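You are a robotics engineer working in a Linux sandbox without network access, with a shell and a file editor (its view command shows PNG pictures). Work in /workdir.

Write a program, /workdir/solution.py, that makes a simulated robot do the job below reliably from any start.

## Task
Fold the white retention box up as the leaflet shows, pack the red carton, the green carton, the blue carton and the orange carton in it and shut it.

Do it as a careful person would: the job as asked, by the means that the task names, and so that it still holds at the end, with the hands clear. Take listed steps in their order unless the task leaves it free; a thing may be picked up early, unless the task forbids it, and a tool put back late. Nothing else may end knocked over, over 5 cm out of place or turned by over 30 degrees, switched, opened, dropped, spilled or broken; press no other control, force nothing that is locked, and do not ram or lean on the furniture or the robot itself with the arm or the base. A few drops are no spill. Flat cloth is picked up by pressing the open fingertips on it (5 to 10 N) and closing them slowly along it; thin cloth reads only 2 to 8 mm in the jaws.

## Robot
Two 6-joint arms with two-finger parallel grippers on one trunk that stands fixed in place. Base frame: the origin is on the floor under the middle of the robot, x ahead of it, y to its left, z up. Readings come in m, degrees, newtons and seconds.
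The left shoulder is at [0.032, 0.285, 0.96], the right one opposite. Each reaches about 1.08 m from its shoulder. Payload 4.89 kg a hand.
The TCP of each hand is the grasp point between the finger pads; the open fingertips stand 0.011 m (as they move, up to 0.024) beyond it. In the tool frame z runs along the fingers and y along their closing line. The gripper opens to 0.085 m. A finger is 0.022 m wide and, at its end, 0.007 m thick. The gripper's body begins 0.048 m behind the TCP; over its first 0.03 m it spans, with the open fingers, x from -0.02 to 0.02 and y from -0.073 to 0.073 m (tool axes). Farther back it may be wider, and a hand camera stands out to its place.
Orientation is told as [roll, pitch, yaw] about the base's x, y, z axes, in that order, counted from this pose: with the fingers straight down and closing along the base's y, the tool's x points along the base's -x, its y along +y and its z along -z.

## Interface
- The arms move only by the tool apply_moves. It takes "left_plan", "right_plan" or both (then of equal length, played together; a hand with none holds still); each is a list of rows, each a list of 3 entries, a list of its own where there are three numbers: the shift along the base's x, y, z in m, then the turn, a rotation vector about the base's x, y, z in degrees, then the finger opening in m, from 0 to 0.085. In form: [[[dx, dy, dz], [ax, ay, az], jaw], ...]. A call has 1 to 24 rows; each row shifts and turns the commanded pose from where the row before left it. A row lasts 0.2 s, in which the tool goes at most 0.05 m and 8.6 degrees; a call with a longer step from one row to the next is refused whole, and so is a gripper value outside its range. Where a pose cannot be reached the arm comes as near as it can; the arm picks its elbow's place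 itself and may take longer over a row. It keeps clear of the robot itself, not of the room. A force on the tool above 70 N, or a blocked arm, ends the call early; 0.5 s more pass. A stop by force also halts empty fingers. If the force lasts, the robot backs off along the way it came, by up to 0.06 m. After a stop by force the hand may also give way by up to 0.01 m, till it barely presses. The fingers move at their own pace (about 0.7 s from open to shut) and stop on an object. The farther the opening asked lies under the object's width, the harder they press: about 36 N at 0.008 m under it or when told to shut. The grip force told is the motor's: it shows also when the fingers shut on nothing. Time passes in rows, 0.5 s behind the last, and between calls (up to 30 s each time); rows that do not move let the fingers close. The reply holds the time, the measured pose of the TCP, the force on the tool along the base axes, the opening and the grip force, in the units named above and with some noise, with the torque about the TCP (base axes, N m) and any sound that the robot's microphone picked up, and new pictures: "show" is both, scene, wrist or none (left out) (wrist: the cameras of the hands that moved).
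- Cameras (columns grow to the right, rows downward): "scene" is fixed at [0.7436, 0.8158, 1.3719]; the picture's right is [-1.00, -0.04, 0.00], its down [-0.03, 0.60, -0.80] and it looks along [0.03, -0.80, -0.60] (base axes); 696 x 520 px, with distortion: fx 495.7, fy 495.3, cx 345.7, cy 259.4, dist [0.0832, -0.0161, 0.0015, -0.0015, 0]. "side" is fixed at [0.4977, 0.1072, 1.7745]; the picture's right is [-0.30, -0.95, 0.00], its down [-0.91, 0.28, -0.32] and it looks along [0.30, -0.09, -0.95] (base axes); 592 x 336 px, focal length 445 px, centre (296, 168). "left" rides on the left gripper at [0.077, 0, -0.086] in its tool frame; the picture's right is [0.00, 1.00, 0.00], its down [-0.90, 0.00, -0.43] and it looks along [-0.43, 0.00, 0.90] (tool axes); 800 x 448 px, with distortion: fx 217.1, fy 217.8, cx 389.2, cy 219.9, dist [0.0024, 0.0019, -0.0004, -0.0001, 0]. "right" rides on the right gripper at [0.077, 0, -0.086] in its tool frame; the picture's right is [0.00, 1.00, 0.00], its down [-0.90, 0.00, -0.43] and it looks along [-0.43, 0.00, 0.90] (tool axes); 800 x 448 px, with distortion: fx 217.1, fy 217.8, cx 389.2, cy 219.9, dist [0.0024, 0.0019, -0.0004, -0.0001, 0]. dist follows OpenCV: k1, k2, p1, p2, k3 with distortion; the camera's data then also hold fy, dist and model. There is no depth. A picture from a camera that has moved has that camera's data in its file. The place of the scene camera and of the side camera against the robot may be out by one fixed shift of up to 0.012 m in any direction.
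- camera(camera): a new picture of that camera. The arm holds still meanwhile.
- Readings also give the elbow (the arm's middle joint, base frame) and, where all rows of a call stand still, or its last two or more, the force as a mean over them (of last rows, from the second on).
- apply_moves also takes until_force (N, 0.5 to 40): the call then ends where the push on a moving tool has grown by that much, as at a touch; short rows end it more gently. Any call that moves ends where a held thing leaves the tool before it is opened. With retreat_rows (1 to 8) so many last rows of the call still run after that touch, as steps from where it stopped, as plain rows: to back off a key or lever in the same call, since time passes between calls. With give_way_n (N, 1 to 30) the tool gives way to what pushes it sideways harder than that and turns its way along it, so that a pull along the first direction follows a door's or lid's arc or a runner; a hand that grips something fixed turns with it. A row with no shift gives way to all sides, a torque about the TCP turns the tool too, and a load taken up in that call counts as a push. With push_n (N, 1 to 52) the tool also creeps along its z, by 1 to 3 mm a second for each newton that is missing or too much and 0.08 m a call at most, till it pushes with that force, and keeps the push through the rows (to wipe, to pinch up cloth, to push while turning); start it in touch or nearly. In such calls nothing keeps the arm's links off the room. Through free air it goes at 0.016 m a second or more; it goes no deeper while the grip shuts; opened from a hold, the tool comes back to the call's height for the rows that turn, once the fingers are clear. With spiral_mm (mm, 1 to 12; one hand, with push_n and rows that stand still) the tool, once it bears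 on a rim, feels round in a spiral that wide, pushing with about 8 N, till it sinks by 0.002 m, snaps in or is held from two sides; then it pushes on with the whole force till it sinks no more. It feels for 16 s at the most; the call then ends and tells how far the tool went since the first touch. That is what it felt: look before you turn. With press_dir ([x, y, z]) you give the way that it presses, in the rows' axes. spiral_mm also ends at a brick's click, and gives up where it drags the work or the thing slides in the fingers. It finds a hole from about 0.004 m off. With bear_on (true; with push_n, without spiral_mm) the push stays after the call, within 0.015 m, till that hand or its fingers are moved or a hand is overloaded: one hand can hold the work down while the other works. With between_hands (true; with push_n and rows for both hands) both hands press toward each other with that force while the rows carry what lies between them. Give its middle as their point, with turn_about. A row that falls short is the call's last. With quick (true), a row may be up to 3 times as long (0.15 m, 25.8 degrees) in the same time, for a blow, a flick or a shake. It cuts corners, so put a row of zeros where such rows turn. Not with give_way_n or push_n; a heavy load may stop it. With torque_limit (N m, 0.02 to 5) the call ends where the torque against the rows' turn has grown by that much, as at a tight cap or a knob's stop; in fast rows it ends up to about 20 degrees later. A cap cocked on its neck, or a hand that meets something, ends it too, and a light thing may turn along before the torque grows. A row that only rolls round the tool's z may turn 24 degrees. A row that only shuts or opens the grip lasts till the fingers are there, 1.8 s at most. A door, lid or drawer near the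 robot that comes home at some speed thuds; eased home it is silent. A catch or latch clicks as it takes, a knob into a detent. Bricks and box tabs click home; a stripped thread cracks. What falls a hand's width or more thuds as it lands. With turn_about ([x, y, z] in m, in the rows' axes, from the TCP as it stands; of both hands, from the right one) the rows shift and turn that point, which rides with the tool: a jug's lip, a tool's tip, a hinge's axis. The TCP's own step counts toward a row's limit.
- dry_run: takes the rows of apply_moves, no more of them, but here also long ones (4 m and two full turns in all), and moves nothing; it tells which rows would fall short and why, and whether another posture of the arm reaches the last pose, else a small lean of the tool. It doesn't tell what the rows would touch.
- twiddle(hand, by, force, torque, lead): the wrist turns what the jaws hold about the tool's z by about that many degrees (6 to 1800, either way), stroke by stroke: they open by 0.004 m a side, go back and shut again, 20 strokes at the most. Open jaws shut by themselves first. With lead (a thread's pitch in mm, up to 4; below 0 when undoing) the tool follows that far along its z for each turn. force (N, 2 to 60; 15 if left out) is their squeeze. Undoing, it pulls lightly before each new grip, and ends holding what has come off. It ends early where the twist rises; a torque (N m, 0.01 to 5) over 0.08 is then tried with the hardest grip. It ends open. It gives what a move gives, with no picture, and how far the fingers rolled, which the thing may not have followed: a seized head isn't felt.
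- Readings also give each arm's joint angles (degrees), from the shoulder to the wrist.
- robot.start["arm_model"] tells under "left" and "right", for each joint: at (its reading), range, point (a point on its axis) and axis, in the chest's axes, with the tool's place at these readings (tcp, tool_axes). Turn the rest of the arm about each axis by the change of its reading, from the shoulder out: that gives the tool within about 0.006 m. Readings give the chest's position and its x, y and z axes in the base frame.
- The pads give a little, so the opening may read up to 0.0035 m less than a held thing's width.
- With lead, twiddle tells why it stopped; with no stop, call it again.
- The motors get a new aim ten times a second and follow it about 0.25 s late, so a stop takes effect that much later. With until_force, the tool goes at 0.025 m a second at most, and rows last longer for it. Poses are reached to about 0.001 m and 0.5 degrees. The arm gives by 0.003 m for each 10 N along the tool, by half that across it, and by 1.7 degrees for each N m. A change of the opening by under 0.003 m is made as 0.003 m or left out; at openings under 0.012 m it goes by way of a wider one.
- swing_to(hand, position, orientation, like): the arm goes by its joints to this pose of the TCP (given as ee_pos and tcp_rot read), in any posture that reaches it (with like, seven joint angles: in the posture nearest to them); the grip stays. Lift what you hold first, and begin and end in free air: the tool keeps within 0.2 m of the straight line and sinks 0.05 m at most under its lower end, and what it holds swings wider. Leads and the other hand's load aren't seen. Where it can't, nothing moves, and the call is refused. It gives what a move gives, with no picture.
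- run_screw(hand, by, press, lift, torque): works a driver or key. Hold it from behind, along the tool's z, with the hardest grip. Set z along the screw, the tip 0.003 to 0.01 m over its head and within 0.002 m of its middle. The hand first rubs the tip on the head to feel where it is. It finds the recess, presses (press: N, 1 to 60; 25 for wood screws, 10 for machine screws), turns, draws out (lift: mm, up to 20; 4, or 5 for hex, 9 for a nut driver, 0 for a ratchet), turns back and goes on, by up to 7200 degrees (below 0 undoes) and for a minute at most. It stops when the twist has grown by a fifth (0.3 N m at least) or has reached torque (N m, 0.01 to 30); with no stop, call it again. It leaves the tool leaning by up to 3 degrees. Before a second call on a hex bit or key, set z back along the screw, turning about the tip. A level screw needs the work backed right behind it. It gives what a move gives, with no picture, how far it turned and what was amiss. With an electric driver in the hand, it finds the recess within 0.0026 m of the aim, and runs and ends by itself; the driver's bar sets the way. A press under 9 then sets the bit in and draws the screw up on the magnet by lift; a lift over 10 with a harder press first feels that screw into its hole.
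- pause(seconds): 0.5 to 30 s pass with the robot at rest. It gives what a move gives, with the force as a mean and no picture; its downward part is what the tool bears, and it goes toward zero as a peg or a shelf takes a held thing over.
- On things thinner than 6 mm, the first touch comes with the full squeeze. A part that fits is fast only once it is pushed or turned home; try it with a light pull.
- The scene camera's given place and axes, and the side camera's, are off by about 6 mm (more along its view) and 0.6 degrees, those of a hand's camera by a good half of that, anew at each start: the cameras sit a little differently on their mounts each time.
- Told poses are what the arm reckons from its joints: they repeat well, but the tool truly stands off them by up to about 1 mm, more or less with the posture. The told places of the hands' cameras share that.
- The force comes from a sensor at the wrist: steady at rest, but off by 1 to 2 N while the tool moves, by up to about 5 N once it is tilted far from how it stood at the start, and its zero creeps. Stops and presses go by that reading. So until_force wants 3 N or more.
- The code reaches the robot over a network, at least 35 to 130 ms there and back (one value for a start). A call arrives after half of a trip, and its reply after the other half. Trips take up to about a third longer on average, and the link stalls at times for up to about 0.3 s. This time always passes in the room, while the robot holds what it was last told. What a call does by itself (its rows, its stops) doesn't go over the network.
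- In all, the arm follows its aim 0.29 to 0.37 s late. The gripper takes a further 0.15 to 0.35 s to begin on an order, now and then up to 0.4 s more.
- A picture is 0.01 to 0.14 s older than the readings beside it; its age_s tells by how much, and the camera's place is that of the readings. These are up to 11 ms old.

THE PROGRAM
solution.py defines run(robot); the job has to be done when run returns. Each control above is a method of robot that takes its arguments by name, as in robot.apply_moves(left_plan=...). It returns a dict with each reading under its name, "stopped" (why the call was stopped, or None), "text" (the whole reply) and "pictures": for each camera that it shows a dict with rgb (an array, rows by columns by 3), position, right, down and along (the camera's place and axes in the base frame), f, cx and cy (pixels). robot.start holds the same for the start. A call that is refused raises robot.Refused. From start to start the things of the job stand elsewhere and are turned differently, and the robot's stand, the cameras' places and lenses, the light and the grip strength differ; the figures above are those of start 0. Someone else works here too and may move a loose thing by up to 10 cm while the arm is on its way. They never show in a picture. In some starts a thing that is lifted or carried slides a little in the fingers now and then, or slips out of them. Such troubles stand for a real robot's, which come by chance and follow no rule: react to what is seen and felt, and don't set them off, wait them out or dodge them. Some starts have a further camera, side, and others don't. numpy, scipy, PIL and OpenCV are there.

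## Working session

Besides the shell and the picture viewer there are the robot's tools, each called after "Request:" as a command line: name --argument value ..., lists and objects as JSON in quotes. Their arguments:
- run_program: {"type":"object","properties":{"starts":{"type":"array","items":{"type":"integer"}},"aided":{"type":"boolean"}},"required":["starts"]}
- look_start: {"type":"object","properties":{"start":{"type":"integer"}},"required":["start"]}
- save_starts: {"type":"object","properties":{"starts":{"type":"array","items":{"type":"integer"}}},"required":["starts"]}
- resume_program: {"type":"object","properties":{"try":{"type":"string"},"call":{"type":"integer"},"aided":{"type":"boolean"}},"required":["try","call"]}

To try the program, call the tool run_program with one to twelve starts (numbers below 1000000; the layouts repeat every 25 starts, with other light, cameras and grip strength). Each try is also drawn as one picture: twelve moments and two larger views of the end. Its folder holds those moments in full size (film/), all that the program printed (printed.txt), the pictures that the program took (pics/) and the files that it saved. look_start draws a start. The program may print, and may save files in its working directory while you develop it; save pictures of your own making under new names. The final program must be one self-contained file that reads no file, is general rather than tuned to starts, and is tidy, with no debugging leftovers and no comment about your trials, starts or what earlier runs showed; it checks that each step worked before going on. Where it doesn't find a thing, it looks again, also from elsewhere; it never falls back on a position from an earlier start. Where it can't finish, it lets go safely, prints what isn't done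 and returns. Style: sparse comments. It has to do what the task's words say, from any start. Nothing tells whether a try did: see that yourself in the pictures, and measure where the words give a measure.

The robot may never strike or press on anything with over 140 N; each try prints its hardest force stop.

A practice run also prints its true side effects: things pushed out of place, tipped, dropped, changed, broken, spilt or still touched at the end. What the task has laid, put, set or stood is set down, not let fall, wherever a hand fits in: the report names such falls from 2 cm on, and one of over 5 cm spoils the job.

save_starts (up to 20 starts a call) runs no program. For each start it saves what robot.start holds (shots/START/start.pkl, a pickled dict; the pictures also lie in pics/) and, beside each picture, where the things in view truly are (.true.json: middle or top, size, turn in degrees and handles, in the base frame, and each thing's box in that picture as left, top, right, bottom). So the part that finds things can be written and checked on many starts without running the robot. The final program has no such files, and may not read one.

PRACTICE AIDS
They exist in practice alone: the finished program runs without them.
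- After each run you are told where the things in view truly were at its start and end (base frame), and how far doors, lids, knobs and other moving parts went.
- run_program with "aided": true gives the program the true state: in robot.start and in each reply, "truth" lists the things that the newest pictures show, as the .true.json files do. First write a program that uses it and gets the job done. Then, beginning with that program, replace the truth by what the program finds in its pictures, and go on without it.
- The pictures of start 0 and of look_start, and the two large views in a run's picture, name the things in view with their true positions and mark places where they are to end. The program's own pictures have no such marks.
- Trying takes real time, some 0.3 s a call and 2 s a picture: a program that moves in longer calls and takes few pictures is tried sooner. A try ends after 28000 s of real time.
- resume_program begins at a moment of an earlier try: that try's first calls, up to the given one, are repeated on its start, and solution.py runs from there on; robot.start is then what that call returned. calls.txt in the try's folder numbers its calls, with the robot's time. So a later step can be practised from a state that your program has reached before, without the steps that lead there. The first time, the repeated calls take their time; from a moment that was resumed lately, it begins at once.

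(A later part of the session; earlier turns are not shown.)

```bash
cd /workdir; cut -c1-150 runs/072_start262/log.txt
```

```text
== step 10 pack the red carton call 0
  grasp red left 0 56.0 7 8.0
  . hover 3 l tip [ 34.4 421.   99.3] F [-0.3 -0.   0.3] w 84.7
  carton red None None
  carton red (array([762.3, -20.1]), 49, 66, np.float64(1.7)) [ 1.3 -0.1]
  grasp red right 30 41.0 52 8.0
  . hover 13 r tip [134.    0.2 145.4] F [-0.4  0.6  0.4] w 84.7
  carton red (array([762.1, -19.9]), 49, 66, np.float64(1.6)) [1.1 0.1]
  grasp red right 30 41.0 52 8.0
  . pick 16 r tip [134.    0.2 133.9] F [-0.7  0.1  0.3] w 41.1
  . pick 17 r tip [134.6  -0.1  54. ] F [-0.6  0.2  0.8] w 40.8
  . pick 18 r tip [134.6   0.   52.1] F [-0.2  0.4  0.7] w 20.7
  . carry 20 r tip [  42.7 -440.7  115.6] F [2.3 1.1 1.3] w 20.7
  . carry 22 r tip [  43.1 -440.9   49.9] F [1.  1.1 2.3] w 20.4
  . carry 23 r tip [  44.1 -439.8   52.2] F [1.4 1.3 1.4] w 41.5
  . carry 24 r tip [  43.9 -439.7  141.9] F [1.4 1.3 1.6] w 41.5
  carton red (array([ 678.6, -451.9]), 49, 36, np.float64(1.2)) [0.6 0.1]
  grasp red right 0 41.0 22 8.0
  . rest 28 l tip [ 92.  350.3 245.3] F [-0.8 -0.9  0.2] w 0.0
  . hover 29 r tip [  51.4 -432.3  115.7] F [-0.1  0.5  0.8] w 85.3
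  carton red (array([ 678.9, -451.7]), 49, 36, np.float64(1.2)) [0.9 0.3]
  grasp red right 0 41.0 22 8.0
  . pick 32 r tip [  51.8 -431.1  103.9] F [-0.2  0.1  0.2] w 41.1
  . pick 33 r tip [  52.1 -432.6   24.2] F [-0.1  0.2  0.8] w 41.1
  . pick 34 r tip [  51.5 -431.6   22. ] F [-0.3  0.6  0.7] w 20.7
  . carry 36 r tip [-39.3  27.8  90.3] F [-0.5 -0.5  0. ] w 20.7
  . carry 38 r tip [-37.9  27.9  25.3] F [-0.4  0.2  0.8] w 20.7
  . carry 39 r tip [-38.3  28.   26.6] F [-0.5  0.4 -0.5] w 26.5
  . carry 40 r tip [-38.   28.1 116.6] F [-0.4 -0.1 -0.3] w 26.5
L5 pack t=761 [628.3 -20.1  -0.1] sup 0.81 cpu 0 err [ 1.3 -0.1 -0.1]
  carton red (array([589.7,   9.4]), 1, 36, np.float64(1.6)) [0.7 0.4]
== step 11 end call 47
```

```bash
cd /workdir; src/build dev; tail -3 solution.py | cut -c1-100
```

```text
    carton = lambda views, n, edge: Carton(b.mirror @ TRUTH[n + ' carton']['centre'] * 1000, b.side 
    b.cartons = {n: carton(0, n, 0) for n in HUES}; Bot.views = lambda b, p: []
    g.update(survey=lambda b: b.rest(L, F), calibrate=lambda b, v: None, find_carton=carton, in_box=
```

Request:
run_program --starts '[300,301,302,303,304,305,306,307,308,309,310,311]'

```text
start 300: the program ran to its end; ended at 900 s after 435 calls; force stops 1, the hardest at 70 N; side effects: none; picture: runs/073_start300/film.png
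truly, at the start (base frame, m): white retention box middle [0.758, -0.028, 0.741], turned -41.0 degrees; red carton middle [0.907, 0.421, 0.75], turned 113.0 degrees; white retention box inside top [0.759, -0.027, 0.743], turned -41.0 degrees; green carton middle [0.845, 0.325, 0.75], turned -139.0 degrees; blue carton middle [0.665, -0.337, 0.75], turned 31.0 degrees; orange carton middle [0.868, -0.366, 0.75], turned 47.0 degrees; white retention box inner wall middle [0.652, -0.151, 0.741], turned to -0.0 degrees (shut 90.0, open 0.0); white retention box wall top middle [0.671, -0.129, 0.741], turned to -0.0 degrees (shut 90.0, open 0.0); white retention box front wall middle [0.691, -0.106, 0.741], turned to -0.0 degrees (shut 90.0, open 0.0); white retention box left front ear middle [0.602, -0.029, 0.741], turned to -0.0 degrees (shut 90.0, open 0.0); white retention box right front ear middle [0.78, -0.183, 0.741], turned to -0.0 degrees (shut 90.0, open 0.0); white retention box left back ear middle [0.736, 0.126, 0.741], turned to 0.0 degrees (shut 90.0, open 0.0); white retention box left side middle [0.669, 0.049, 0.741], turned to -0.0 degrees (shut 90.0, open 0.0); white retention box left lid wing middle [0.811, 0.197, 0.741], turned to 0.0 degrees (shut 90.0, open 0.0); white retention box right side middle [0.848, -0.106, 0.741], turned to -0.0 degrees (shut 90.0, open 0.0); white retention box back wall middle [0.826, 0.05, 0.741], turned to -0.0 degrees (shut 90.0, open 0.0)
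truly, at the end (base frame, m): white retention box middle [0.68, -0.022, 0.741], turned -2.0 degrees; red carton middle [0.643, 0.007, 0.753], turned 179.0 degrees; white retention box inside top [0.68, -0.021, 0.743], turned -2.0 degrees; green carton middle [0.717, 0.005, 0.753], turned 179.0 degrees; blue carton middle [0.641, -0.047, 0.753], turned -1.0 degrees; orange carton middle [0.715, -0.049, 0.753], turned -2.0 degrees; white retention box wall top middle [0.678, -0.096, 0.794], turned to 94.6 degrees (shut 90.0, open 0.0); white retention box right front ear middle [0.74, -0.097, 0.767], turned to 89.6 degrees (shut 90.0, open 0.0); white retention box front wall middle [0.678, -0.099, 0.768], turned to 89.5 degrees (shut 90.0, open 0.0); white retention box lid flap middle [0.678, -0.088, 0.773], turned to 87.5 degrees (shut 90.0, open 0.0); white retention box inner wall middle [0.678, -0.092, 0.768], turned to 84.6 degrees (shut 90.0, open 0.0); white retention box left front ear middle [0.616, -0.094, 0.768], turned to 89.6 degrees (shut 90.0, open 0.0); white retention box back wall middle [0.682, 0.055, 0.768], turned to 87.6 degrees (shut 90.0, open 0.0); white retention box right back ear middle [0.744, 0.049, 0.767], turned to 89.5 degrees (shut 90.0, open 0.0); white retention box left back ear middle [0.62, 0.053, 0.768], turned to 89.5 degrees (shut 90.0, open 0.0); white retention box lid middle [0.68, -0.015, 0.795], turned to 92.1 degrees (shut 90.0, open 0.0)
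truly, parts that move: white retention box inner wall turns from 90 (shut) to 0 (open) degrees: -0 at the start, -0 to 108.5 on the way, 84.6 at the end; white retention box wall top turns from 90 (shut) to 0 (open) degrees: -0 at the start, -0 to 98.6 on the way, 94.6 at the end; white retention box front wall turns from 90 (shut) to 0 (open) degrees: -0 at the start, -0 to 90.5 on the way, 89.5 at the end; white retention box left front ear turns from 90 (shut) to 0 (open) degrees: -0 at the start, -63.2 to 144.7 on the way, 89.6 at the end; white retention box right front ear turns from 90 (shut) to 0 (open) degrees: -0 at the start, -69.4 to 150.3 on the way, 89.6 at the end; white retention box left back ear turns from 90 (shut) to 0 (open) degrees: 0 at the start, -63.2 to 154.7 on the way, 89.5 at the end; white retention box left side turns from 90 (shut) to 0 (open) degrees: -0 at the start, -0.3 to 156.3 on the way, 89.8 at the end; white retention box left lid wing turns from 90 (shut) to 0 (open) degrees: 0 at the start, 0 to 163.1 on the way, 93.5 at the end

start 301: the program ran to its end; ended at 876 s after 434 calls; force stops 0; side effects: none; picture: runs/073_start301/film.png
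truly, at the start (base frame, m): white retention box middle [0.748, 0.036, 0.741], turned -179.0 degrees; red carton middle [0.835, 0.367, 0.75], turned -20.0 degrees; white retention box inside top [0.748, 0.034, 0.743], turned -179.0 degrees; green carton middle [0.966, 0.386, 0.75], turned 15.0 degrees; blue carton middle [0.95, -0.333, 0.75], turned 113.0 degrees; orange carton middle [0.751, -0.348, 0.75], turned 129.0 degrees; white retention box right lid wing middle [0.643, -0.17, 0.741], turned to 0.0 degrees (shut 90.0, open 0.0); white retention box right back ear middle [0.631, -0.068, 0.741], turned to 0.0 degrees (shut 90.0, open 0.0); white retention box inner wall middle [0.746, 0.198, 0.741], turned to -0.0 degrees (shut 90.0, open 0.0); white retention box lid middle [0.75, -0.165, 0.741], turned to 0.0 degrees (shut 90.0, open 0.0); white retention box wall top middle [0.747, 0.169, 0.741], turned to -0.0 degrees (shut 90.0, open 0.0); white retention box lid flap middle [0.751, -0.259, 0.741], turned to 0.0 degrees (shut 90.0, open 0.0); white retention box back wall middle [0.749, -0.067, 0.741], turned to -0.0 degrees (shut 90.0, open 0.0); white retention box front wall middle [0.747, 0.139, 0.741], turned to -0.0 degrees (shut 90.0, open 0.0); white retention box right front ear middle [0.629, 0.137, 0.741], turned to -0.0 degrees (shut 90.0, open 0.0); white retention box right side middle [0.63, 0.035, 0.741], turned to -0.0 degrees (shut 90.0, open 0.0)
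truly, at the end (base frame, m): white retention box middle [0.73, 0.023, 0.741], turned -179.0 degrees; red carton middle [0.693, -0.009, 0.753], turned 1.0 degrees; white retention box inside top [0.73, 0.021, 0.743], turned -179.0 degrees; green carton middle [0.768, -0.007, 0.753], turned 1.0 degrees; blue carton middle [0.69, 0.045, 0.753], turned -179.0 degrees; orange carton middle [0.767, 0.048, 0.753], turned -179.0 degrees; white retention box wall top middle [0.728, 0.096, 0.794], turned to 94.6 degrees (shut 90.0, open 0.0); white retention box front wall middle [0.728, 0.1, 0.768], turned to 89.5 degrees (shut 90.0, open 0.0); white retention box lid flap middle [0.728, 0.088, 0.773], turned to 87.4 degrees (shut 90.0, open 0.0); white retention box inner wall middle [0.728, 0.092, 0.768], turned to 84.6 degrees (shut 90.0, open 0.0); white retention box right front ear middle [0.667, 0.095, 0.767], turned to 89.6 degrees (shut 90.0, open 0.0); white retention box left front ear middle [0.79, 0.098, 0.767], turned to 89.6 degrees (shut 90.0, open 0.0); white retention box back wall middle [0.732, -0.055, 0.768], turned to 87.6 degrees (shut 90.0, open 0.0); white retention box right back ear middle [0.67, -0.052, 0.767], turned to 89.5 degrees (shut 90.0, open 0.0); white retention box left back ear middle [0.793, -0.049, 0.767], turned to 89.5 degrees (shut 90.0, open 0.0); white retention box lid middle [0.73, 0.016, 0.795], turned to 92.3 degrees (shut 90.0, open 0.0)
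truly, parts that move: white retention box right lid wing turns from 90 (shut) to 0 (open) degrees: 0 at the start, 0 to 162.7 on the way, 93.4 at the end; white retention box right back ear turns from 90 (shut) to 0 (open) degrees: 0 at the start, -69.5 to 151.5 on the way, 89.5 at the end; white retention box inner wall turns from 90 (shut) to 0 (open) degrees: -0 at the start, -0 to 108.4 on the way, 84.6 at the end; white retention box lid turns from 90 (shut) to 0 (open) degrees: 0 at the start, -1.6 to 92.3 on the way, 92.3 at the end; white retention box wall top turns from 90 (shut) to 0 (open) degrees: -0 at the start, -0 to 99 on the way, 94.6 at the end; white retention box lid flap turns from 90 (shut) to 0 (open) degrees: 0 at the start, 0 to 114.3 on the way, 87.4 at the end; white retention box back wall turns from 90 (shut) to 0 (open) degrees: -0 at the start, -1.2 to 90.5 on the way, 87.6 at the end; white retention box front wall turns from 90 (shut) to 0 (open) degrees: -0 at the start, -0.2 to 90.5 on the way, 89.5 at the end

start 302: the program ran to its end; ended at 929 s after 432 calls; force stops 0; side effects: none; picture: runs/073_start302/film.png
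truly, at the start (base frame, m): white retention box middle [0.802, 0.011, 0.741], turned 155.0 degrees; red carton middle [0.787, 0.286, 0.75], turned -64.0 degrees; white retention box inside top [0.802, 0.01, 0.743], turned 155.0 degrees; green carton middle [0.97, 0.219, 0.75], turned 123.0 degrees; blue carton middle [0.756, -0.394, 0.75], turned -132.0 degrees; orange carton middle [0.901, -0.422, 0.75], turned -64.0 degrees; white retention box lid flap middle [0.679, -0.257, 0.741], turned to 0.0 degrees (shut 90.0, open 0.0); white retention box right lid wing middle [0.619, -0.13, 0.741], turned to 0.0 degrees (shut 90.0, open 0.0); white retention box right side middle [0.695, 0.061, 0.741], turned to 0.0 degrees (shut 90.0, open 0.0); white retention box lid middle [0.718, -0.172, 0.741], turned to 0.0 degrees (shut 90.0, open 0.0); white retention box right front ear middle [0.738, 0.154, 0.741], turned to -0.0 degrees (shut 90.0, open 0.0); white retention box right back ear middle [0.652, -0.033, 0.741], turned to 0.0 degrees (shut 90.0, open 0.0); white retention box left lid wing middle [0.814, -0.219, 0.741], turned to 0.0 degrees (shut 90.0, open 0.0); white retention box back wall middle [0.759, -0.083, 0.741], turned to -0.0 degrees (shut 90.0, open 0.0)
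truly, at the end (base frame, m): white retention box middle [0.73, 0.021, 0.741], turned -180.0 degrees; red carton middle [0.691, -0.008, 0.753], turned 0.0 degrees; white retention box inside top [0.73, 0.02, 0.743], turned -180.0 degrees; green carton middle [0.767, -0.006, 0.753], turned -180.0 degrees; blue carton middle [0.692, 0.047, 0.753], turned -179.0 degrees; orange carton middle [0.768, 0.047, 0.753], turned 1.0 degrees; white retention box wall top middle [0.729, 0.095, 0.794], turned to 94.5 degrees (shut 90.0, open 0.0); white retention box front wall middle [0.729, 0.098, 0.768], turned to 89.5 degrees (shut 90.0, open 0.0); white retention box lid flap middle [0.729, 0.087, 0.774], turned to 87.9 degrees (shut 90.0, open 0.0); white retention box inner wall middle [0.729, 0.091, 0.768], turned to 84.7 degrees (shut 90.0, open 0.0); white retention box right front ear middle [0.668, 0.094, 0.768], turned to 89.6 degrees (shut 90.0, open 0.0); white retention box left front ear middle [0.791, 0.095, 0.767], turned to 89.6 degrees (shut 90.0, open 0.0); white retention box back wall middle [0.73, -0.056, 0.768], turned to 87.6 degrees (shut 90.0, open 0.0); white retention box right back ear middle [0.669, -0.052, 0.768], turned to 89.5 degrees (shut 90.0, open 0.0); white retention box left back ear middle [0.792, -0.052, 0.767], turned to 89.5 degrees (shut 90.0, open 0.0); white retention box lid middle [0.73, 0.014, 0.795], turned to 91.7 degrees (shut 90.0, open 0.0)
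truly, parts that move: white retention box lid flap turns from 90 (shut) to 0 (open) degrees: 0 at the start, 0 to 108.7 on the way, 87.9 at the end; white retention box right lid wing turns from 90 (shut) to 0 (open) degrees: 0 at the start, 0 to 162.5 on the way, 93.5 at the end; white retention box right side turns from 90 (shut) to 0 (open) degrees: 0 at the start, -0.1 to 158 on the way, 90.9 at the end; white retention box lid turns from 90 (shut) to 0 (open) degrees: 0 at the start, -1.7 to 91.7 on the way, 91.7 at the end; white retention box right front ear turns from 90 (shut) to 0 (open) degrees: -0 at the start, -68.7 to 145.3 on the way, 89.6 at the end; white retention box right back ear turns from 90 (shut) to 0 (open) degrees: 0 at the start, -68.7 to 153.9 on the way, 89.5 at the end; white retention box left lid wing turns from 90 (shut) to 0 (open) degrees: 0 at the start, 0 to 166.1 on the way, 95.4 at the end; white retention box back wall turns from 90 (shut) to 0 (open) degrees: -0 at the start, -1.3 to 90.5 on the way, 87.6 at the end

start 303: the program ran to its end; ended at 913 s after 444 calls; force stops 0; side effects: none; picture: runs/073_start303/film.png
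truly, at the start (base frame, m): white retention box middle [0.774, -0.023, 0.741], turned -154.0 degrees; red carton middle [0.792, 0.31, 0.75], turned 28.0 degrees; white retention box inside top [0.775, -0.024, 0.743], turned -154.0 degrees; green carton middle [0.83, 0.218, 0.75], turned -120.0 degrees; blue carton middle [1.043, -0.315, 0.75], turned 175.0 degrees; orange carton middle [0.688, -0.361, 0.75], turned 10.0 degrees; white retention box inner wall middle [0.703, 0.123, 0.741], turned to -0.0 degrees (shut 90.0, open 0.0); white retention box wall top middle [0.716, 0.097, 0.741], turned to -0.0 degrees (shut 90.0, open 0.0); white retention box right front ear middle [0.623, 0.018, 0.741], turned to -0.0 degrees (shut 90.0, open 0.0); white retention box front wall middle [0.729, 0.07, 0.741], turned to -0.0 degrees (shut 90.0, open 0.0); white retention box right back ear middle [0.714, -0.167, 0.741], turned to 0.0 degrees (shut 90.0, open 0.0); white retention box right lid wing middle [0.768, -0.253, 0.741], turned to 0.0 degrees (shut 90.0, open 0.0); white retention box right side middle [0.668, -0.075, 0.741], turned to 0.0 degrees (shut 90.0, open 0.0); white retention box left front ear middle [0.835, 0.121, 0.741], turned to -0.0 degrees (shut 90.0, open 0.0)
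truly, at the end (base frame, m): white retention box middle [0.68, 0.022, 0.741], turned -179.0 degrees; red carton middle [0.642, -0.007, 0.753], turned 1.0 degrees; white retention box inside top [0.68, 0.02, 0.743], turned -179.0 degrees; green carton middle [0.718, -0.005, 0.753], turned -179.0 degrees; blue carton middle [0.641, 0.048, 0.753], turned -179.0 degrees; orange carton middle [0.717, 0.049, 0.753], turned 2.0 degrees; white retention box wall top middle [0.678, 0.095, 0.794], turned to 94.5 degrees (shut 90.0, open 0.0); white retention box left front ear middle [0.741, 0.097, 0.768], turned to 89.6 degrees (shut 90.0, open 0.0); white retention box front wall middle [0.678, 0.099, 0.768], turned to 89.5 degrees (shut 90.0, open 0.0); white retention box lid flap middle [0.679, 0.087, 0.773], turned to 87.6 degrees (shut 90.0, open 0.0); white retention box inner wall middle [0.679, 0.092, 0.768], turned to 84.7 degrees (shut 90.0, open 0.0); white retention box right front ear middle [0.617, 0.094, 0.768], turned to 89.6 degrees (shut 90.0, open 0.0); white retention box back wall middle [0.682, -0.056, 0.768], turned to 87.6 degrees (shut 90.0, open 0.0); white retention box left back ear middle [0.744, -0.05, 0.768], turned to 89.5 degrees (shut 90.0, open 0.0); white retention box right back ear middle [0.62, -0.053, 0.768], turned to 89.5 degrees (shut 90.0, open 0.0); white retention box lid middle [0.68, 0.015, 0.795], turned to 92.1 degrees (shut 90.0, open 0.0)
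truly, parts that move: white retention box inner wall turns from 90 (shut) to 0 (open) degrees: -0 at the start, -0 to 109 on the way, 84.7 at the end; white retention box wall top turns from 90 (shut) to 0 (open) degrees: -0 at the start, -0 to 98.6 on the way, 94.5 at the end; white retention box right front ear turns from 90 (shut) to 0 (open) degrees: -0 at the start, -70.9 to 145.1 on the way, 89.6 at the end; white retention box front wall turns from 90 (shut) to 0 (open) degrees: -0 at the start, -0.1 to 90.5 on the way, 89.5 at the end; white retention box right back ear turns from 90 (shut) to 0 (open) degrees: 0 at the start, -70.9 to 151.8 on the way, 89.5 at the end; white retention box right lid wing turns from 90 (shut) to 0 (open) degrees: 0 at the start, 0 to 163.4 on the way, 93.6 at the end; white retention box right side turns from 90 (shut) to 0 (open) degrees: 0 at the start, -0.2 to 158.7 on the way, 90.6 at the end; white retention box left front ear turns from 90 (shut) to 0 (open) degrees: -0 at the start, -67.5 to 141.4 on the way, 89.6 at the end

start 304: the program ran to its end; ended at 870 s after 432 calls; force stops 0; side effects: none; picture: runs/073_start304/film.png
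truly, at the start (base frame, m): white retention box middle [0.729, 0.03, 0.741], turned -172.0 degrees; red carton middle [0.975, 0.24, 0.75], turned 160.0 degrees; white retention box inside top [0.73, 0.028, 0.743], turned -172.0 degrees; green carton middle [0.748, 0.317, 0.75], turned -100.0 degrees; blue carton middle [0.694, -0.369, 0.75], turned 105.0 degrees; orange carton middle [0.86, -0.318, 0.75], turned -110.0 degrees; white retention box right lid wing middle [0.651, -0.187, 0.741], turned to 0.0 degrees (shut 90.0, open 0.0); white retention box inner wall middle [0.707, 0.191, 0.741], turned to -0.0 degrees (shut 90.0, open 0.0); white retention box right back ear middle [0.626, -0.088, 0.741], turned to 0.0 degrees (shut 90.0, open 0.0); white retention box wall top middle [0.711, 0.162, 0.741], turned to -0.0 degrees (shut 90.0, open 0.0); white retention box front wall middle [0.715, 0.132, 0.741], turned to -0.0 degrees (shut 90.0, open 0.0); white retention box right front ear middle [0.599, 0.116, 0.741], turned to -0.0 degrees (shut 90.0, open 0.0); white retention box lid middle [0.757, -0.169, 0.741], turned to 0.0 degrees (shut 90.0, open 0.0); white retention box right side middle [0.612, 0.014, 0.741], turned to 0.0 degrees (shut 90.0, open 0.0); white retention box left front ear middle [0.832, 0.148, 0.741], turned to -0.0 degrees (shut 90.0, open 0.0); white retention box lid flap middle [0.769, -0.262, 0.741], turned to 0.0 degrees (shut 90.0, open 0.0)
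truly, at the end (base frame, m): white retention box middle [0.681, 0.022, 0.741], turned -179.0 degrees; red carton middle [0.643, -0.008, 0.753], turned -180.0 degrees; white retention box inside top [0.681, 0.02, 0.743], turned -179.0 degrees; green carton middle [0.72, -0.007, 0.753], turned -180.0 degrees; blue carton middle [0.642, 0.046, 0.753], turned -180.0 degrees; orange carton middle [0.721, 0.048, 0.753], turned -180.0 degrees; white retention box wall top middle [0.68, 0.095, 0.794], turned to 94.5 degrees (shut 90.0, open 0.0); white retention box front wall middle [0.68, 0.098, 0.768], turned to 89.5 degrees (shut 90.0, open 0.0); white retention box left front ear middle [0.742, 0.095, 0.768], turned to 89.6 degrees (shut 90.0, open 0.0); white retention box lid flap middle [0.681, 0.087, 0.773], turned to 87.4 degrees (shut 90.0, open 0.0); white retention box inner wall middle [0.68, 0.091, 0.768], turned to 84.7 degrees (shut 90.0, open 0.0); white retention box right front ear middle [0.619, 0.094, 0.767], turned to 89.6 degrees (shut 90.0, open 0.0); white retention box back wall middle [0.682, -0.056, 0.768], turned to 87.6 degrees (shut 90.0, open 0.0); white retention box left back ear middle [0.744, -0.051, 0.768], turned to 89.5 degrees (shut 90.0, open 0.0); white retention box right back ear middle [0.62, -0.052, 0.767], turned to 89.5 degrees (shut 90.0, open 0.0); white retention box lid middle [0.681, 0.014, 0.795], turned to 92.3 degrees (shut 90.0, open 0.0)
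truly, parts that move: white retention box right lid wing turns from 90 (shut) to 0 (open) degrees: 0 at the start, 0 to 163.6 on the way, 93.8 at the end; white retention box inner wall turns from 90 (shut) to 0 (open) degrees: -0 at the start, -0 to 109.1 on the way, 84.7 at the end; white retention box right back ear turns from 90 (shut) to 0 (open) degrees: 0 at the start, -69.9 to 151.6 on the way, 89.5 at the end; white retention box wall top turns from 90 (shut) to 0 (open) degrees: -0 at the start, -0 to 98.9 on the way, 94.5 at the end; white retention box front wall turns from 90 (shut) to 0 (open) degrees: -0 at the start, -0 to 90.5 on the way, 89.5 at the end; white retention box right front ear turns from 90 (shut) to 0 (open) degrees: -0 at the start, -69.9 to 150.8 on the way, 89.6 at the end; white retention box lid turns from 90 (shut) to 0 (open) degrees: 0 at the start, -1.8 to 92.3 on the way, 92.3 at the end; white retention box right side turns from 90 (shut) to 0 (open) degrees: 0 at the start, -0.1 to 158.3 on the way, 91.3 at the end

start 305: the program ran to its end; ended at 937 s after 429 calls; force stops 0; side effects: none; picture: runs/073_start305/film.png
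truly, at the start (base frame, m): white retention box middle [0.828, -0.082, 0.741], turned 151.0 degrees; red carton middle [0.96, 0.348, 0.75], turned 167.0 degrees; white retention box inside top [0.827, -0.083, 0.743], turned 151.0 degrees; green carton middle [0.746, 0.346, 0.75], turned -151.0 degrees; blue carton middle [0.678, -0.54, 0.75], turned -175.0 degrees; orange carton middle [0.88, -0.463, 0.75], turned 72.0 degrees; white retention box right lid wing middle [0.635, -0.209, 0.741], turned to 0.0 degrees (shut 90.0, open 0.0); white retention box lid flap middle [0.685, -0.339, 0.741], turned to 0.0 degrees (shut 90.0, open 0.0); white retention box lid middle [0.73, -0.258, 0.741], turned to 0.0 degrees (shut 90.0, open 0.0); white retention box right back ear middle [0.675, -0.114, 0.741], turned to 0.0 degrees (shut 90.0, open 0.0); white retention box back wall middle [0.778, -0.172, 0.741], turned to -0.0 degrees (shut 90.0, open 0.0); white retention box left lid wing middle [0.823, -0.312, 0.741], turned to 0.0 degrees (shut 90.0, open 0.0); white retention box left back ear middle [0.882, -0.228, 0.741], turned to 0.0 degrees (shut 90.0, open 0.0); white retention box right side middle [0.725, -0.024, 0.741], turned to -0.0 degrees (shut 90.0, open 0.0); white retention box right front ear middle [0.774, 0.065, 0.741], turned to -0.0 degrees (shut 90.0, open 0.0)
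truly, at the end (base frame, m): white retention box middle [0.681, 0.022, 0.741], turned -179.0 degrees; red carton middle [0.642, -0.009, 0.753], turned 180.0 degrees; white retention box inside top [0.681, 0.02, 0.743], turned -179.0 degrees; green carton middle [0.718, -0.006, 0.753], turned -180.0 degrees; blue carton middle [0.643, 0.046, 0.753], turned -180.0 degrees; orange carton middle [0.72, 0.047, 0.753], turned 0.0 degrees; white retention box wall top middle [0.681, 0.095, 0.794], turned to 94.4 degrees (shut 90.0, open 0.0); white retention box front wall middle [0.68, 0.098, 0.768], turned to 89.5 degrees (shut 90.0, open 0.0); white retention box left front ear middle [0.742, 0.096, 0.768], turned to 89.6 degrees (shut 90.0, open 0.0); white retention box lid flap middle [0.681, 0.087, 0.773], turned to 87.4 degrees (shut 90.0, open 0.0); white retention box inner wall middle [0.681, 0.091, 0.768], turned to 84.8 degrees (shut 90.0, open 0.0); white retention box right front ear middle [0.618, 0.095, 0.768], turned to 89.6 degrees (shut 90.0, open 0.0); white retention box back wall middle [0.682, -0.056, 0.768], turned to 87.6 degrees (shut 90.0, open 0.0); white retention box left back ear middle [0.744, -0.051, 0.768], turned to 89.5 degrees (shut 90.0, open 0.0); white retention box right back ear middle [0.62, -0.052, 0.768], turned to 89.5 degrees (shut 90.0, open 0.0); white retention box lid middle [0.681, 0.015, 0.795], turned to 92.2 degrees (shut 90.0, open 0.0)
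truly, parts that move: white retention box right lid wing turns from 90 (shut) to 0 (open) degrees: 0 at the start, 0 to 163.9 on the way, 94.2 at the end; white retention box lid flap turns from 90 (shut) to 0 (open) degrees: 0 at the start, 0 to 108.4 on the way, 87.4 at the end; white retention box lid turns from 90 (shut) to 0 (open) degrees: 0 at the start, -1.7 to 92.3 on the way, 92.2 at the end; white retention box right back ear turns from 90 (shut) to 0 (open) degrees: 0 at the start, -64.7 to 151.3 on the way, 89.5 at the end; white retention box back wall turns from 90 (shut) to 0 (open) degrees: -0 at the start, -1.2 to 90.5 on the way, 87.6 at the end; white retention box left lid wing turns from 90 (shut) to 0 (open) degrees: 0 at the start, 0 to 165.4 on the way, 95.1 at the end; white retention box left back ear turns from 90 (shut) to 0 (open) degrees: 0 at the start, -68 to 151.9 on the way, 89.5 at the end; white retention box right side turns from 90 (shut) to 0 (open) degrees: -0 at the start, -0 to 156.8 on the way, 89.7 at the end

start 306: the program ran to its end; ended at 968 s after 457 calls; force stops 0; side effects: none; picture: runs/073_start306/film.png
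truly, at the start (base frame, m): white retention box middle [0.796, 0.03, 0.741], turned -159.0 degrees; red carton middle [0.676, 0.266, 0.75], turned -36.0 degrees; white retention box inside top [0.797, 0.029, 0.743], turned -159.0 degrees; green carton middle [0.737, 0.39, 0.75], turned -2.0 degrees; blue carton middle [0.642, -0.224, 0.75], turned -94.0 degrees; orange carton middle [0.723, -0.426, 0.75], turned -131.0 degrees; white retention box inner wall middle [0.737, 0.182, 0.741], turned to -0.0 degrees (shut 90.0, open 0.0); white retention box wall top middle [0.748, 0.154, 0.741], turned to -0.0 degrees (shut 90.0, open 0.0); white retention box right back ear middle [0.723, -0.108, 0.741], turned to 0.0 degrees (shut 90.0, open 0.0); white retention box right front ear middle [0.649, 0.083, 0.741], turned to -0.0 degrees (shut 90.0, open 0.0); white retention box right side middle [0.686, -0.013, 0.741], turned to 0.0 degrees (shut 90.0, open 0.0); white retention box front wall middle [0.759, 0.126, 0.741], turned to -0.0 degrees (shut 90.0, open 0.0); white retention box right lid wing middle [0.77, -0.199, 0.741], turned to 0.0 degrees (shut 90.0, open 0.0); white retention box left front ear middle [0.869, 0.169, 0.741], turned to -0.0 degrees (shut 90.0, open 0.0); white retention box back wall middle [0.834, -0.066, 0.741], turned to -0.0 degrees (shut 90.0, open 0.0); white retention box lid middle [0.869, -0.157, 0.741], turned to 0.0 degrees (shut 90.0, open 0.0)
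truly, at the end (base frame, m): white retention box middle [0.68, 0.024, 0.741], turned -178.0 degrees; red carton middle [0.644, -0.005, 0.753], turned 2.0 degrees; white retention box inside top [0.68, 0.022, 0.743], turned -178.0 degrees; green carton middle [0.718, -0.002, 0.753], turned 2.0 degrees; blue carton middle [0.641, 0.049, 0.753], turned 2.0 degrees; orange carton middle [0.717, 0.051, 0.753], turned -179.0 degrees; white retention box wall top middle [0.677, 0.097, 0.794], turned to 94.4 degrees (shut 90.0, open 0.0); white retention box left front ear middle [0.74, 0.099, 0.768], turned to 89.6 degrees (shut 90.0, open 0.0); white retention box front wall middle [0.677, 0.1, 0.768], turned to 89.5 degrees (shut 90.0, open 0.0); white retention box lid flap middle [0.678, 0.089, 0.773], turned to 87.6 degrees (shut 90.0, open 0.0); white retention box inner wall middle [0.678, 0.093, 0.768], turned to 84.8 degrees (shut 90.0, open 0.0); white retention box right front ear middle [0.616, 0.095, 0.767], turned to 89.6 degrees (shut 90.0, open 0.0); white retention box back wall middle [0.682, -0.054, 0.768], turned to 87.6 degrees (shut 90.0, open 0.0); white retention box left back ear middle [0.744, -0.048, 0.768], turned to 89.5 degrees (shut 90.0, open 0.0); white retention box right back ear middle [0.621, -0.052, 0.767], turned to 89.5 degrees (shut 90.0, open 0.0); white retention box lid middle [0.68, 0.016, 0.795], turned to 92.0 degrees (shut 90.0, open 0.0)
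truly, parts that move: white retention box inner wall turns from 90 (shut) to 0 (open) degrees: -0 at the start, -0 to 109.4 on the way, 84.8 at the end; white retention box wall top turns from 90 (shut) to 0 (open) degrees: -0 at the start, -0.2 to 98.6 on the way, 94.4 at the end; white retention box right back ear turns from 90 (shut) to 0 (open) degrees: 0 at the start, -71.2 to 152.3 on the way, 89.5 at the end; white retention box right front ear turns from 90 (shut) to 0 (open) degrees: -0 at the start, -71.2 to 145.9 on the way, 89.6 at the end; white retention box right side turns from 90 (shut) to 0 (open) degrees: 0 at the start, -1.6 to 158.8 on the way, 91.3 at the end; white retention box front wall turns from 90 (shut) to 0 (open) degrees: -0 at the start, -0 to 90.5 on the way, 89.5 at the end; white retention box right lid wing turns from 90 (shut) to 0 (open) degrees: 0 at the start, 0 to 163.8 on the way, 94.3 at the end; white retention box left front ear turns from 90 (shut) to 0 (open) degrees: -0 at the start, -67.5 to 147.5 on the way, 89.6 at the end

start 307: the program ran to its end; ended at 889 s after 455 calls; force stops 0; side effects: none; picture: runs/073_start307/film.png
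truly, at the start (base frame, m): white retention box middle [0.802, 0.025, 0.741], turned 174.0 degrees; red carton middle [0.804, 0.282, 0.75], turned 3.0 degrees; white retention box inside top [0.801, 0.023, 0.743], turned 174.0 degrees; green carton middle [0.726, 0.403, 0.75], turned 96.0 degrees; blue carton middle [0.762, -0.427, 0.75], turned -171.0 degrees; orange carton middle [0.66, -0.356, 0.75], turned 69.0 degrees; white retention box right front ear middle [0.694, 0.139, 0.741], turned to -0.0 degrees (shut 90.0, open 0.0); white retention box right side middle [0.684, 0.037, 0.741], turned to -0.0 degrees (shut 90.0, open 0.0); white retention box right lid wing middle [0.674, -0.168, 0.741], turned to 0.0 degrees (shut 90.0, open 0.0); white retention box lid flap middle [0.772, -0.268, 0.741], turned to 0.0 degrees (shut 90.0, open 0.0); white retention box wall top middle [0.815, 0.157, 0.741], turned to -0.0 degrees (shut 90.0, open 0.0); white retention box inner wall middle [0.818, 0.187, 0.741], turned to -0.0 degrees (shut 90.0, open 0.0); white retention box lid middle [0.781, -0.175, 0.741], turned to 0.0 degrees (shut 90.0, open 0.0); white retention box front wall middle [0.812, 0.128, 0.741], turned to -0.0 degrees (shut 90.0, open 0.0); white retention box right back ear middle [0.674, -0.065, 0.741], turned to 0.0 degrees (shut 90.0, open 0.0); white retention box back wall middle [0.791, -0.078, 0.741], turned to -0.0 degrees (shut 90.0, open 0.0)
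truly, at the end (base frame, m): white retention box middle [0.68, 0.024, 0.741], turned -179.0 degrees; red carton middle [0.642, -0.006, 0.753], turned 1.0 degrees; white retention box inside top [0.681, 0.022, 0.743], turned -179.0 degrees; green carton middle [0.719, -0.005, 0.753], turned 1.0 degrees; blue carton middle [0.641, 0.05, 0.753], turned -179.0 degrees; orange carton middle [0.717, 0.049, 0.753], turned 1.0 degrees; white retention box wall top middle [0.68, 0.097, 0.794], turned to 94.6 degrees (shut 90.0, open 0.0); white retention box front wall middle [0.68, 0.101, 0.768], turned to 89.5 degrees (shut 90.0, open 0.0); white retention box left front ear middle [0.742, 0.098, 0.768], turned to 89.6 degrees (shut 90.0, open 0.0); white retention box lid flap middle [0.68, 0.089, 0.773], turned to 87.4 degrees (shut 90.0, open 0.0); white retention box inner wall middle [0.68, 0.094, 0.768], turned to 84.6 degrees (shut 90.0, open 0.0); white retention box right front ear middle [0.618, 0.097, 0.767], turned to 89.6 degrees (shut 90.0, open 0.0); white retention box back wall middle [0.681, -0.054, 0.768], turned to 87.6 degrees (shut 90.0, open 0.0); white retention box left back ear middle [0.744, -0.049, 0.768], turned to 89.5 degrees (shut 90.0, open 0.0); white retention box lid middle [0.681, 0.017, 0.795], turned to 92.3 degrees (shut 90.0, open 0.0); white retention box right back ear middle [0.62, -0.05, 0.767], turned to 89.5 degrees (shut 90.0, open 0.0)
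truly, parts that move: white retention box right front ear turns from 90 (shut) to 0 (open) degrees: -0 at the start, -71.1 to 144.3 on the way, 89.6 at the end; white retention box right side turns from 90 (shut) to 0 (open) degrees: -0 at the start, -0 to 158.7 on the way, 91.2 at the end; white retention box right lid wing turns from 90 (shut) to 0 (open) degrees: 0 at the start, 0 to 161.9 on the way, 92.7 at the end; white retention box lid flap turns from 90 (shut) to 0 (open) degrees: 0 at the start, -5.2 to 111.3 on the way, 87.4 at the end; white retention box wall top turns from 90 (shut) to 0 (open) degrees: -0 at the start, -0 to 98.6 on the way, 94.6 at the end; white retention box inner wall turns from 90 (shut) to 0 (open) degrees: -0 at the start, -0 to 108.9 on the way, 84.6 at the end; white retention box lid turns from 90 (shut) to 0 (open) degrees: 0 at the start, -1.5 to 92.3 on the way, 92.3 at the end; white retention box front wall turns from 90 (shut) to 0 (open) degrees: -0 at the start, -0 to 90.5 on the way, 89.5 at the end

start 308: the program ran to its end; ended at 983 s after 474 calls; force stops 0; side effects: none; picture: runs/073_start308/film.png
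truly, at the start (base frame, m): white retention box middle [0.825, -0.09, 0.741], turned 38.0 degrees; red carton middle [0.819, 0.244, 0.75], turned 157.0 degrees; white retention box inside top [0.824, -0.088, 0.743], turned 38.0 degrees; green carton middle [0.952, 0.235, 0.75], turned -61.0 degrees; blue carton middle [0.695, -0.262, 0.75], turned -41.0 degrees; orange carton middle [0.928, -0.357, 0.75], turned 129.0 degrees; white retention box lid flap middle [0.644, 0.143, 0.741], turned to 0.0 degrees (shut 90.0, open 0.0); white retention box right lid wing middle [0.784, 0.138, 0.741], turned to 0.0 degrees (shut 90.0, open 0.0); white retention box lid middle [0.701, 0.069, 0.741], turned to -0.0 degrees (shut 90.0, open 0.0); white retention box left lid wing middle [0.615, 0.006, 0.741], turned to 0.0 degrees (shut 90.0, open 0.0); white retention box right back ear middle [0.855, 0.064, 0.741], turned to 0.0 degrees (shut 90.0, open 0.0); white retention box left back ear middle [0.669, -0.081, 0.741], turned to 0.0 degrees (shut 90.0, open 0.0); white retention box back wall middle [0.761, -0.008, 0.741], turned to -0.0 degrees (shut 90.0, open 0.0); white retention box left side middle [0.732, -0.162, 0.741], turned to 0.0 degrees (shut 90.0, open 0.0)
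truly, at the end (base frame, m): white retention box middle [0.729, -0.024, 0.741], turned -1.0 degrees; red carton middle [0.691, 0.005, 0.753], turned 179.0 degrees; white retention box inside top [0.729, -0.022, 0.743], turned -1.0 degrees; green carton middle [0.768, 0.004, 0.753], turned -2.0 degrees; blue carton middle [0.689, -0.048, 0.753], turned -1.0 degrees; orange carton middle [0.765, -0.05, 0.753], turned 179.0 degrees; white retention box wall top middle [0.728, -0.097, 0.794], turned to 94.6 degrees (shut 90.0, open 0.0); white retention box front wall middle [0.727, -0.101, 0.768], turned to 89.5 degrees (shut 90.0, open 0.0); white retention box lid flap middle [0.728, -0.089, 0.773], turned to 87.5 degrees (shut 90.0, open 0.0); white retention box inner wall middle [0.728, -0.093, 0.768], turned to 84.6 degrees (shut 90.0, open 0.0); white retention box left front ear middle [0.666, -0.096, 0.767], turned to 89.6 degrees (shut 90.0, open 0.0); white retention box right front ear middle [0.789, -0.099, 0.767], turned to 89.6 degrees (shut 90.0, open 0.0); white retention box back wall middle [0.731, 0.054, 0.768], turned to 87.6 degrees (shut 90.0, open 0.0); white retention box left back ear middle [0.669, 0.051, 0.767], turned to 89.5 degrees (shut 90.0, open 0.0); white retention box right back ear middle [0.792, 0.048, 0.767], turned to 89.5 degrees (shut 90.0, open 0.0); white retention box lid middle [0.729, -0.017, 0.795], turned to 92.1 degrees (shut 90.0, open 0.0)
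truly, parts that move: white retention box lid flap turns from 90 (shut) to 0 (open) degrees: 0 at the start, -0.2 to 111.9 on the way, 87.5 at the end; white retention box right lid wing turns from 90 (shut) to 0 (open) degrees: 0 at the start, 0 to 163.1 on the way, 93.7 at the end; white retention box lid turns from 90 (shut) to 0 (open) degrees: -0 at the start, -2 to 92.1 on the way, 92.1 at the end; white retention box left lid wing turns from 90 (shut) to 0 (open) degrees: 0 at the start, 0 to 165.1 on the way, 94.8 at the end; white retention box right back ear turns from 90 (shut) to 0 (open) degrees: 0 at the start, -67.9 to 150.9 on the way, 89.5 at the end; white retention box left back ear turns from 90 (shut) to 0 (open) degrees: 0 at the start, -69.5 to 151.7 on the way, 89.5 at the end; white retention box back wall turns from 90 (shut) to 0 (open) degrees: -0 at the start, -1.2 to 90.5 on the way, 87.6 at the end; white retention box left side turns from 90 (shut) to 0 (open) degrees: 0 at the start, -4.5 to 158.2 on the way, 91.3 at the end

start 309: the program ran to its end; ended at 931 s after 449 calls; force stops 0; side effects: none; picture: runs/073_start309/film.png
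truly, at the start (base frame, m): white retention box middle [0.752, 0.078, 0.741], turned 173.0 degrees; red carton middle [0.88, 0.389, 0.75], turned -5.0 degrees; white retention box inside top [0.752, 0.076, 0.743], turned 173.0 degrees; green carton middle [0.903, 0.316, 0.75], turned 140.0 degrees; blue carton middle [0.72, -0.308, 0.75], turned 102.0 degrees; orange carton middle [0.732, -0.452, 0.75], turned 162.0 degrees; white retention box lid flap middle [0.718, -0.215, 0.741], turned to 0.0 degrees (shut 90.0, open 0.0); white retention box right lid wing middle [0.622, -0.113, 0.741], turned to 0.0 degrees (shut 90.0, open 0.0); white retention box lid middle [0.729, -0.122, 0.741], turned to 0.0 degrees (shut 90.0, open 0.0); white retention box right front ear middle [0.646, 0.193, 0.741], turned to -0.0 degrees (shut 90.0, open 0.0); white retention box inner wall middle [0.77, 0.24, 0.741], turned to -0.0 degrees (shut 90.0, open 0.0); white retention box wall top middle [0.767, 0.21, 0.741], turned to -0.0 degrees (shut 90.0, open 0.0); white retention box left lid wing middle [0.835, -0.137, 0.741], turned to 0.0 degrees (shut 90.0, open 0.0); white retention box front wall middle [0.764, 0.181, 0.741], turned to -0.0 degrees (shut 90.0, open 0.0); white retention box back wall middle [0.74, -0.025, 0.741], turned to -0.0 degrees (shut 90.0, open 0.0); white retention box right back ear middle [0.623, -0.01, 0.741], turned to 0.0 degrees (shut 90.0, open 0.0)
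truly, at the end (base frame, m): white retention box middle [0.681, 0.023, 0.741], turned -179.0 degrees; red carton middle [0.642, -0.007, 0.753], turned 1.0 degrees; white retention box inside top [0.681, 0.021, 0.743], turned -179.0 degrees; green carton middle [0.718, -0.005, 0.753], turned -179.0 degrees; orange carton middle [0.718, 0.049, 0.753], turned -178.0 degrees; white retention box wall top middle [0.679, 0.096, 0.794], turned to 94.5 degrees (shut 90.0, open 0.0); white retention box left front ear middle [0.74, 0.098, 0.767], turned to 89.6 degrees (shut 90.0, open 0.0); white retention box front wall middle [0.679, 0.1, 0.768], turned to 89.5 degrees (shut 90.0, open 0.0); white retention box lid flap middle [0.679, 0.088, 0.773], turned to 87.7 degrees (shut 90.0, open 0.0); white retention box inner wall middle [0.679, 0.093, 0.768], turned to 84.7 degrees (shut 90.0, open 0.0); white retention box right front ear middle [0.617, 0.095, 0.768], turned to 89.6 degrees (shut 90.0, open 0.0); white retention box back wall middle [0.682, -0.055, 0.768], turned to 87.6 degrees (shut 90.0, open 0.0); white retention box left back ear middle [0.744, -0.049, 0.767], turned to 89.5 degrees (shut 90.0, open 0.0); white retention box right back ear middle [0.62, -0.052, 0.768], turned to 89.5 degrees (shut 90.0, open 0.0); white retention box lid middle [0.681, 0.016, 0.795], turned to 92.0 degrees (shut 90.0, open 0.0); white retention box left lid wing middle [0.766, 0.021, 0.775], turned to 93.8 degrees (shut 90.0, open 0.0)
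truly, parts that move: white retention box lid flap turns from 90 (shut) to 0 (open) degrees: 0 at the start, 0 to 112.7 on the way, 87.7 at the end; white retention box right lid wing turns from 90 (shut) to 0 (open) degrees: 0 at the start, 0 to 162 on the way, 92.9 at the end; white retention box lid turns from 90 (shut) to 0 (open) degrees: 0 at the start, -1.8 to 92 on the way, 92 at the end; white retention box right front ear turns from 90 (shut) to 0 (open) degrees: -0 at the start, -62.6 to 147.1 on the way, 89.6 at the end; white retention box inner wall turns from 90 (shut) to 0 (open) degrees: -0 at the start, -0 to 109.4 on the way, 84.7 at the end; white retention box wall top turns from 90 (shut) to 0 (open) degrees: -0 at the start, -0 to 98.6 on the way, 94.5 at the end; white retention box left lid wing turns from 90 (shut) to 0 (open) degrees: 0 at the start, 0 to 163.6 on the way, 93.8 at the end; white retention box front wall turns from 90 (shut) to 0 (open) degrees: -0 at the start, -0.3 to 90.5 on the way, 89.5 at the end

start 310: the program ran to its end; ended at 942 s after 463 calls; force stops 0; side effects: none; picture: runs/073_start310/film.png
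truly, at the start (base frame, m): white retention box middle [0.787, -0.1, 0.741], turned 146.0 degrees; red carton middle [0.708, 0.243, 0.75], turned 148.0 degrees; white retention box inside top [0.786, -0.101, 0.743], turned 146.0 degrees; green carton middle [0.854, 0.179, 0.75], turned 33.0 degrees; blue carton middle [0.921, -0.28, 0.75], turned 101.0 degrees; orange carton middle [0.824, -0.391, 0.75], turned -72.0 degrees; white retention box lid middle [0.674, -0.267, 0.741], turned to 0.0 degrees (shut 90.0, open 0.0); white retention box lid flap middle [0.622, -0.344, 0.741], turned to 0.0 degrees (shut 90.0, open 0.0); white retention box right lid wing middle [0.584, -0.209, 0.741], turned to 0.0 degrees (shut 90.0, open 0.0); white retention box back wall middle [0.729, -0.185, 0.741], turned to -0.0 degrees (shut 90.0, open 0.0); white retention box left lid wing middle [0.761, -0.329, 0.741], turned to 0.0 degrees (shut 90.0, open 0.0); white retention box right back ear middle [0.632, -0.119, 0.741], turned to 0.0 degrees (shut 90.0, open 0.0); white retention box left back ear middle [0.827, -0.251, 0.741], turned to 0.0 degrees (shut 90.0, open 0.0); white retention box right front ear middle [0.747, 0.051, 0.741], turned to -0.0 degrees (shut 90.0, open 0.0); white retention box right side middle [0.69, -0.034, 0.741], turned to 0.0 degrees (shut 90.0, open 0.0); white retention box left side middle [0.885, -0.166, 0.741], turned to -0.0 degrees (shut 90.0, open 0.0)
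truly, at the end (base frame, m): white retention box middle [0.68, 0.024, 0.741], turned -180.0 degrees; red carton middle [0.642, -0.006, 0.753], turned 180.0 degrees; white retention box inside top [0.68, 0.022, 0.743], turned -180.0 degrees; green carton middle [0.718, -0.004, 0.753], turned 0.0 degrees; blue carton middle [0.643, 0.049, 0.753], turned -180.0 degrees; orange carton middle [0.719, 0.049, 0.753], turned 1.0 degrees; white retention box wall top middle [0.68, 0.097, 0.794], turned to 94.5 degrees (shut 90.0, open 0.0); white retention box front wall middle [0.68, 0.101, 0.768], turned to 89.5 degrees (shut 90.0, open 0.0); white retention box left front ear middle [0.742, 0.097, 0.767], turned to 89.6 degrees (shut 90.0, open 0.0); white retention box lid flap middle [0.68, 0.089, 0.773], turned to 87.4 degrees (shut 90.0, open 0.0); white retention box inner wall middle [0.68, 0.093, 0.768], turned to 84.7 degrees (shut 90.0, open 0.0); white retention box right front ear middle [0.619, 0.097, 0.767], turned to 89.6 degrees (shut 90.0, open 0.0); white retention box back wall middle [0.681, -0.054, 0.768], turned to 87.6 degrees (shut 90.0, open 0.0); white retention box left back ear middle [0.742, -0.049, 0.767], turned to 89.5 degrees (shut 90.0, open 0.0); white retention box lid middle [0.681, 0.017, 0.795], turned to 92.3 degrees (shut 90.0, open 0.0); white retention box right back ear middle [0.619, -0.05, 0.767], turned to 89.5 degrees (shut 90.0, open 0.0)
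truly, parts that move: white retention box lid turns from 90 (shut) to 0 (open) degrees: 0 at the start, -1.8 to 92.3 on the way, 92.3 at the end; white retention box lid flap turns from 90 (shut) to 0 (open) degrees: 0 at the start, -3.4 to 112.5 on the way, 87.4 at the end; white retention box right lid wing turns from 90 (shut) to 0 (open) degrees: 0 at the start, 0 to 162.7 on the way, 93.3 at the end; white retention box back wall turns from 90 (shut) to 0 (open) degrees: -0 at the start, -1.1 to 90.5 on the way, 87.6 at the end; white retention box left lid wing turns from 90 (shut) to 0 (open) degrees: 0 at the start, 0 to 163.6 on the way, 93.7 at the end; white retention box right back ear turns from 90 (shut) to 0 (open) degrees: 0 at the start, -69 to 152.8 on the way, 89.5 at the end; white retention box left back ear turns from 90 (shut) to 0 (open) degrees: 0 at the start, -69 to 157.3 on the way, 89.5 at the end; white retention box right front ear turns from 90 (shut) to 0 (open) degrees: -0 at the start, -69 to 150.9 on the way, 89.6 at the end

start 311: the program ran to its end; ended at 881 s after 429 calls; force stops 0; side effects: none; picture: runs/073_start311/film.png
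truly, at the start (base frame, m): white retention box middle [0.826, -0.098, 0.741], turned -6.0 degrees; red carton middle [0.73, 0.273, 0.75], turned 166.0 degrees; white retention box inside top [0.826, -0.097, 0.743], turned -6.0 degrees; green carton middle [0.7, 0.391, 0.75], turned -141.0 degrees; blue carton middle [0.803, -0.425, 0.75], turned 152.0 degrees; orange carton middle [0.927, -0.462, 0.75], turned -142.0 degrees; white retention box left lid wing middle [0.741, 0.116, 0.741], turned to 0.0 degrees (shut 90.0, open 0.0); white retention box left back ear middle [0.719, 0.016, 0.741], turned to 0.0 degrees (shut 90.0, open 0.0); white retention box inner wall middle [0.809, -0.26, 0.741], turned to -0.0 degrees (shut 90.0, open 0.0); white retention box left front ear middle [0.698, -0.188, 0.741], turned to -0.0 degrees (shut 90.0, open 0.0); white retention box wall top middle [0.812, -0.231, 0.741], turned to -0.0 degrees (shut 90.0, open 0.0); white retention box left side middle [0.708, -0.086, 0.741], turned to -0.0 degrees (shut 90.0, open 0.0); white retention box front wall middle [0.815, -0.201, 0.741], turned to -0.0 degrees (shut 90.0, open 0.0); white retention box lid middle [0.847, 0.102, 0.741], turned to 0.0 degrees (shut 90.0, open 0.0); white retention box lid flap middle [0.857, 0.195, 0.741], turned to 0.0 degrees (shut 90.0, open 0.0); white retention box back wall middle [0.837, 0.004, 0.741], turned to -0.0 degrees (shut 90.0, open 0.0)
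truly, at the end (base frame, m): white retention box middle [0.731, -0.023, 0.741], turned -1.0 degrees; red carton middle [0.694, 0.005, 0.753], turned 180.0 degrees; white retention box inside top [0.731, -0.021, 0.743], turned -1.0 degrees; green carton middle [0.77, 0.004, 0.753], turned 179.0 degrees; blue carton middle [0.692, -0.048, 0.753], turned 179.0 degrees; orange carton middle [0.769, -0.05, 0.753], turned 179.0 degrees; white retention box wall top middle [0.73, -0.096, 0.794], turned to 94.6 degrees (shut 90.0, open 0.0); white retention box front wall middle [0.73, -0.1, 0.768], turned to 89.5 degrees (shut 90.0, open 0.0); white retention box lid flap middle [0.73, -0.088, 0.773], turned to 87.5 degrees (shut 90.0, open 0.0); white retention box inner wall middle [0.73, -0.093, 0.768], turned to 84.6 degrees (shut 90.0, open 0.0); white retention box left front ear middle [0.669, -0.095, 0.767], turned to 89.6 degrees (shut 90.0, open 0.0); white retention box right front ear middle [0.792, -0.097, 0.768], turned to 89.6 degrees (shut 90.0, open 0.0); white retention box back wall middle [0.732, 0.055, 0.768], turned to 87.6 degrees (shut 90.0, open 0.0); white retention box left back ear middle [0.671, 0.051, 0.767], turned to 89.5 degrees (shut 90.0, open 0.0); white retention box right back ear middle [0.794, 0.05, 0.768], turned to 89.5 degrees (shut 90.0, open 0.0); white retention box lid middle [0.731, -0.016, 0.795], turned to 92.2 degrees (shut 90.0, open 0.0)
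truly, parts that move: white retention box left lid wing turns from 90 (shut) to 0 (open) degrees: 0 at the start, 0 to 164.5 on the way, 94.5 at the end; white retention box left back ear turns from 90 (shut) to 0 (open) degrees: 0 at the start, -69.1 to 153 on the way, 89.5 at the end; white retention box inner wall turns from 90 (shut) to 0 (open) degrees: -0 at the start, -0 to 108.5 on the way, 84.6 at the end; white retention box left front ear turns from 90 (shut) to 0 (open) degrees: -0 at the start, -69.1 to 144.2 on the way, 89.6 at the end; white retention box wall top turns from 90 (shut) to 0 (open) degrees: -0 at the start, -0 to 99 on the way, 94.6 at the end; white retention box left side turns from 90 (shut) to 0 (open) degrees: -0 at the start, -1.5 to 158.1 on the way, 91 at the end; white retention box front wall turns from 90 (shut) to 0 (open) degrees: -0 at the start, -0 to 90.5 on the way, 89.5 at the end; white retention box lid turns from 90 (shut) to 0 (open) degrees: 0 at the start, -1.7 to 92.2 on the way, 92.2 at the end
```

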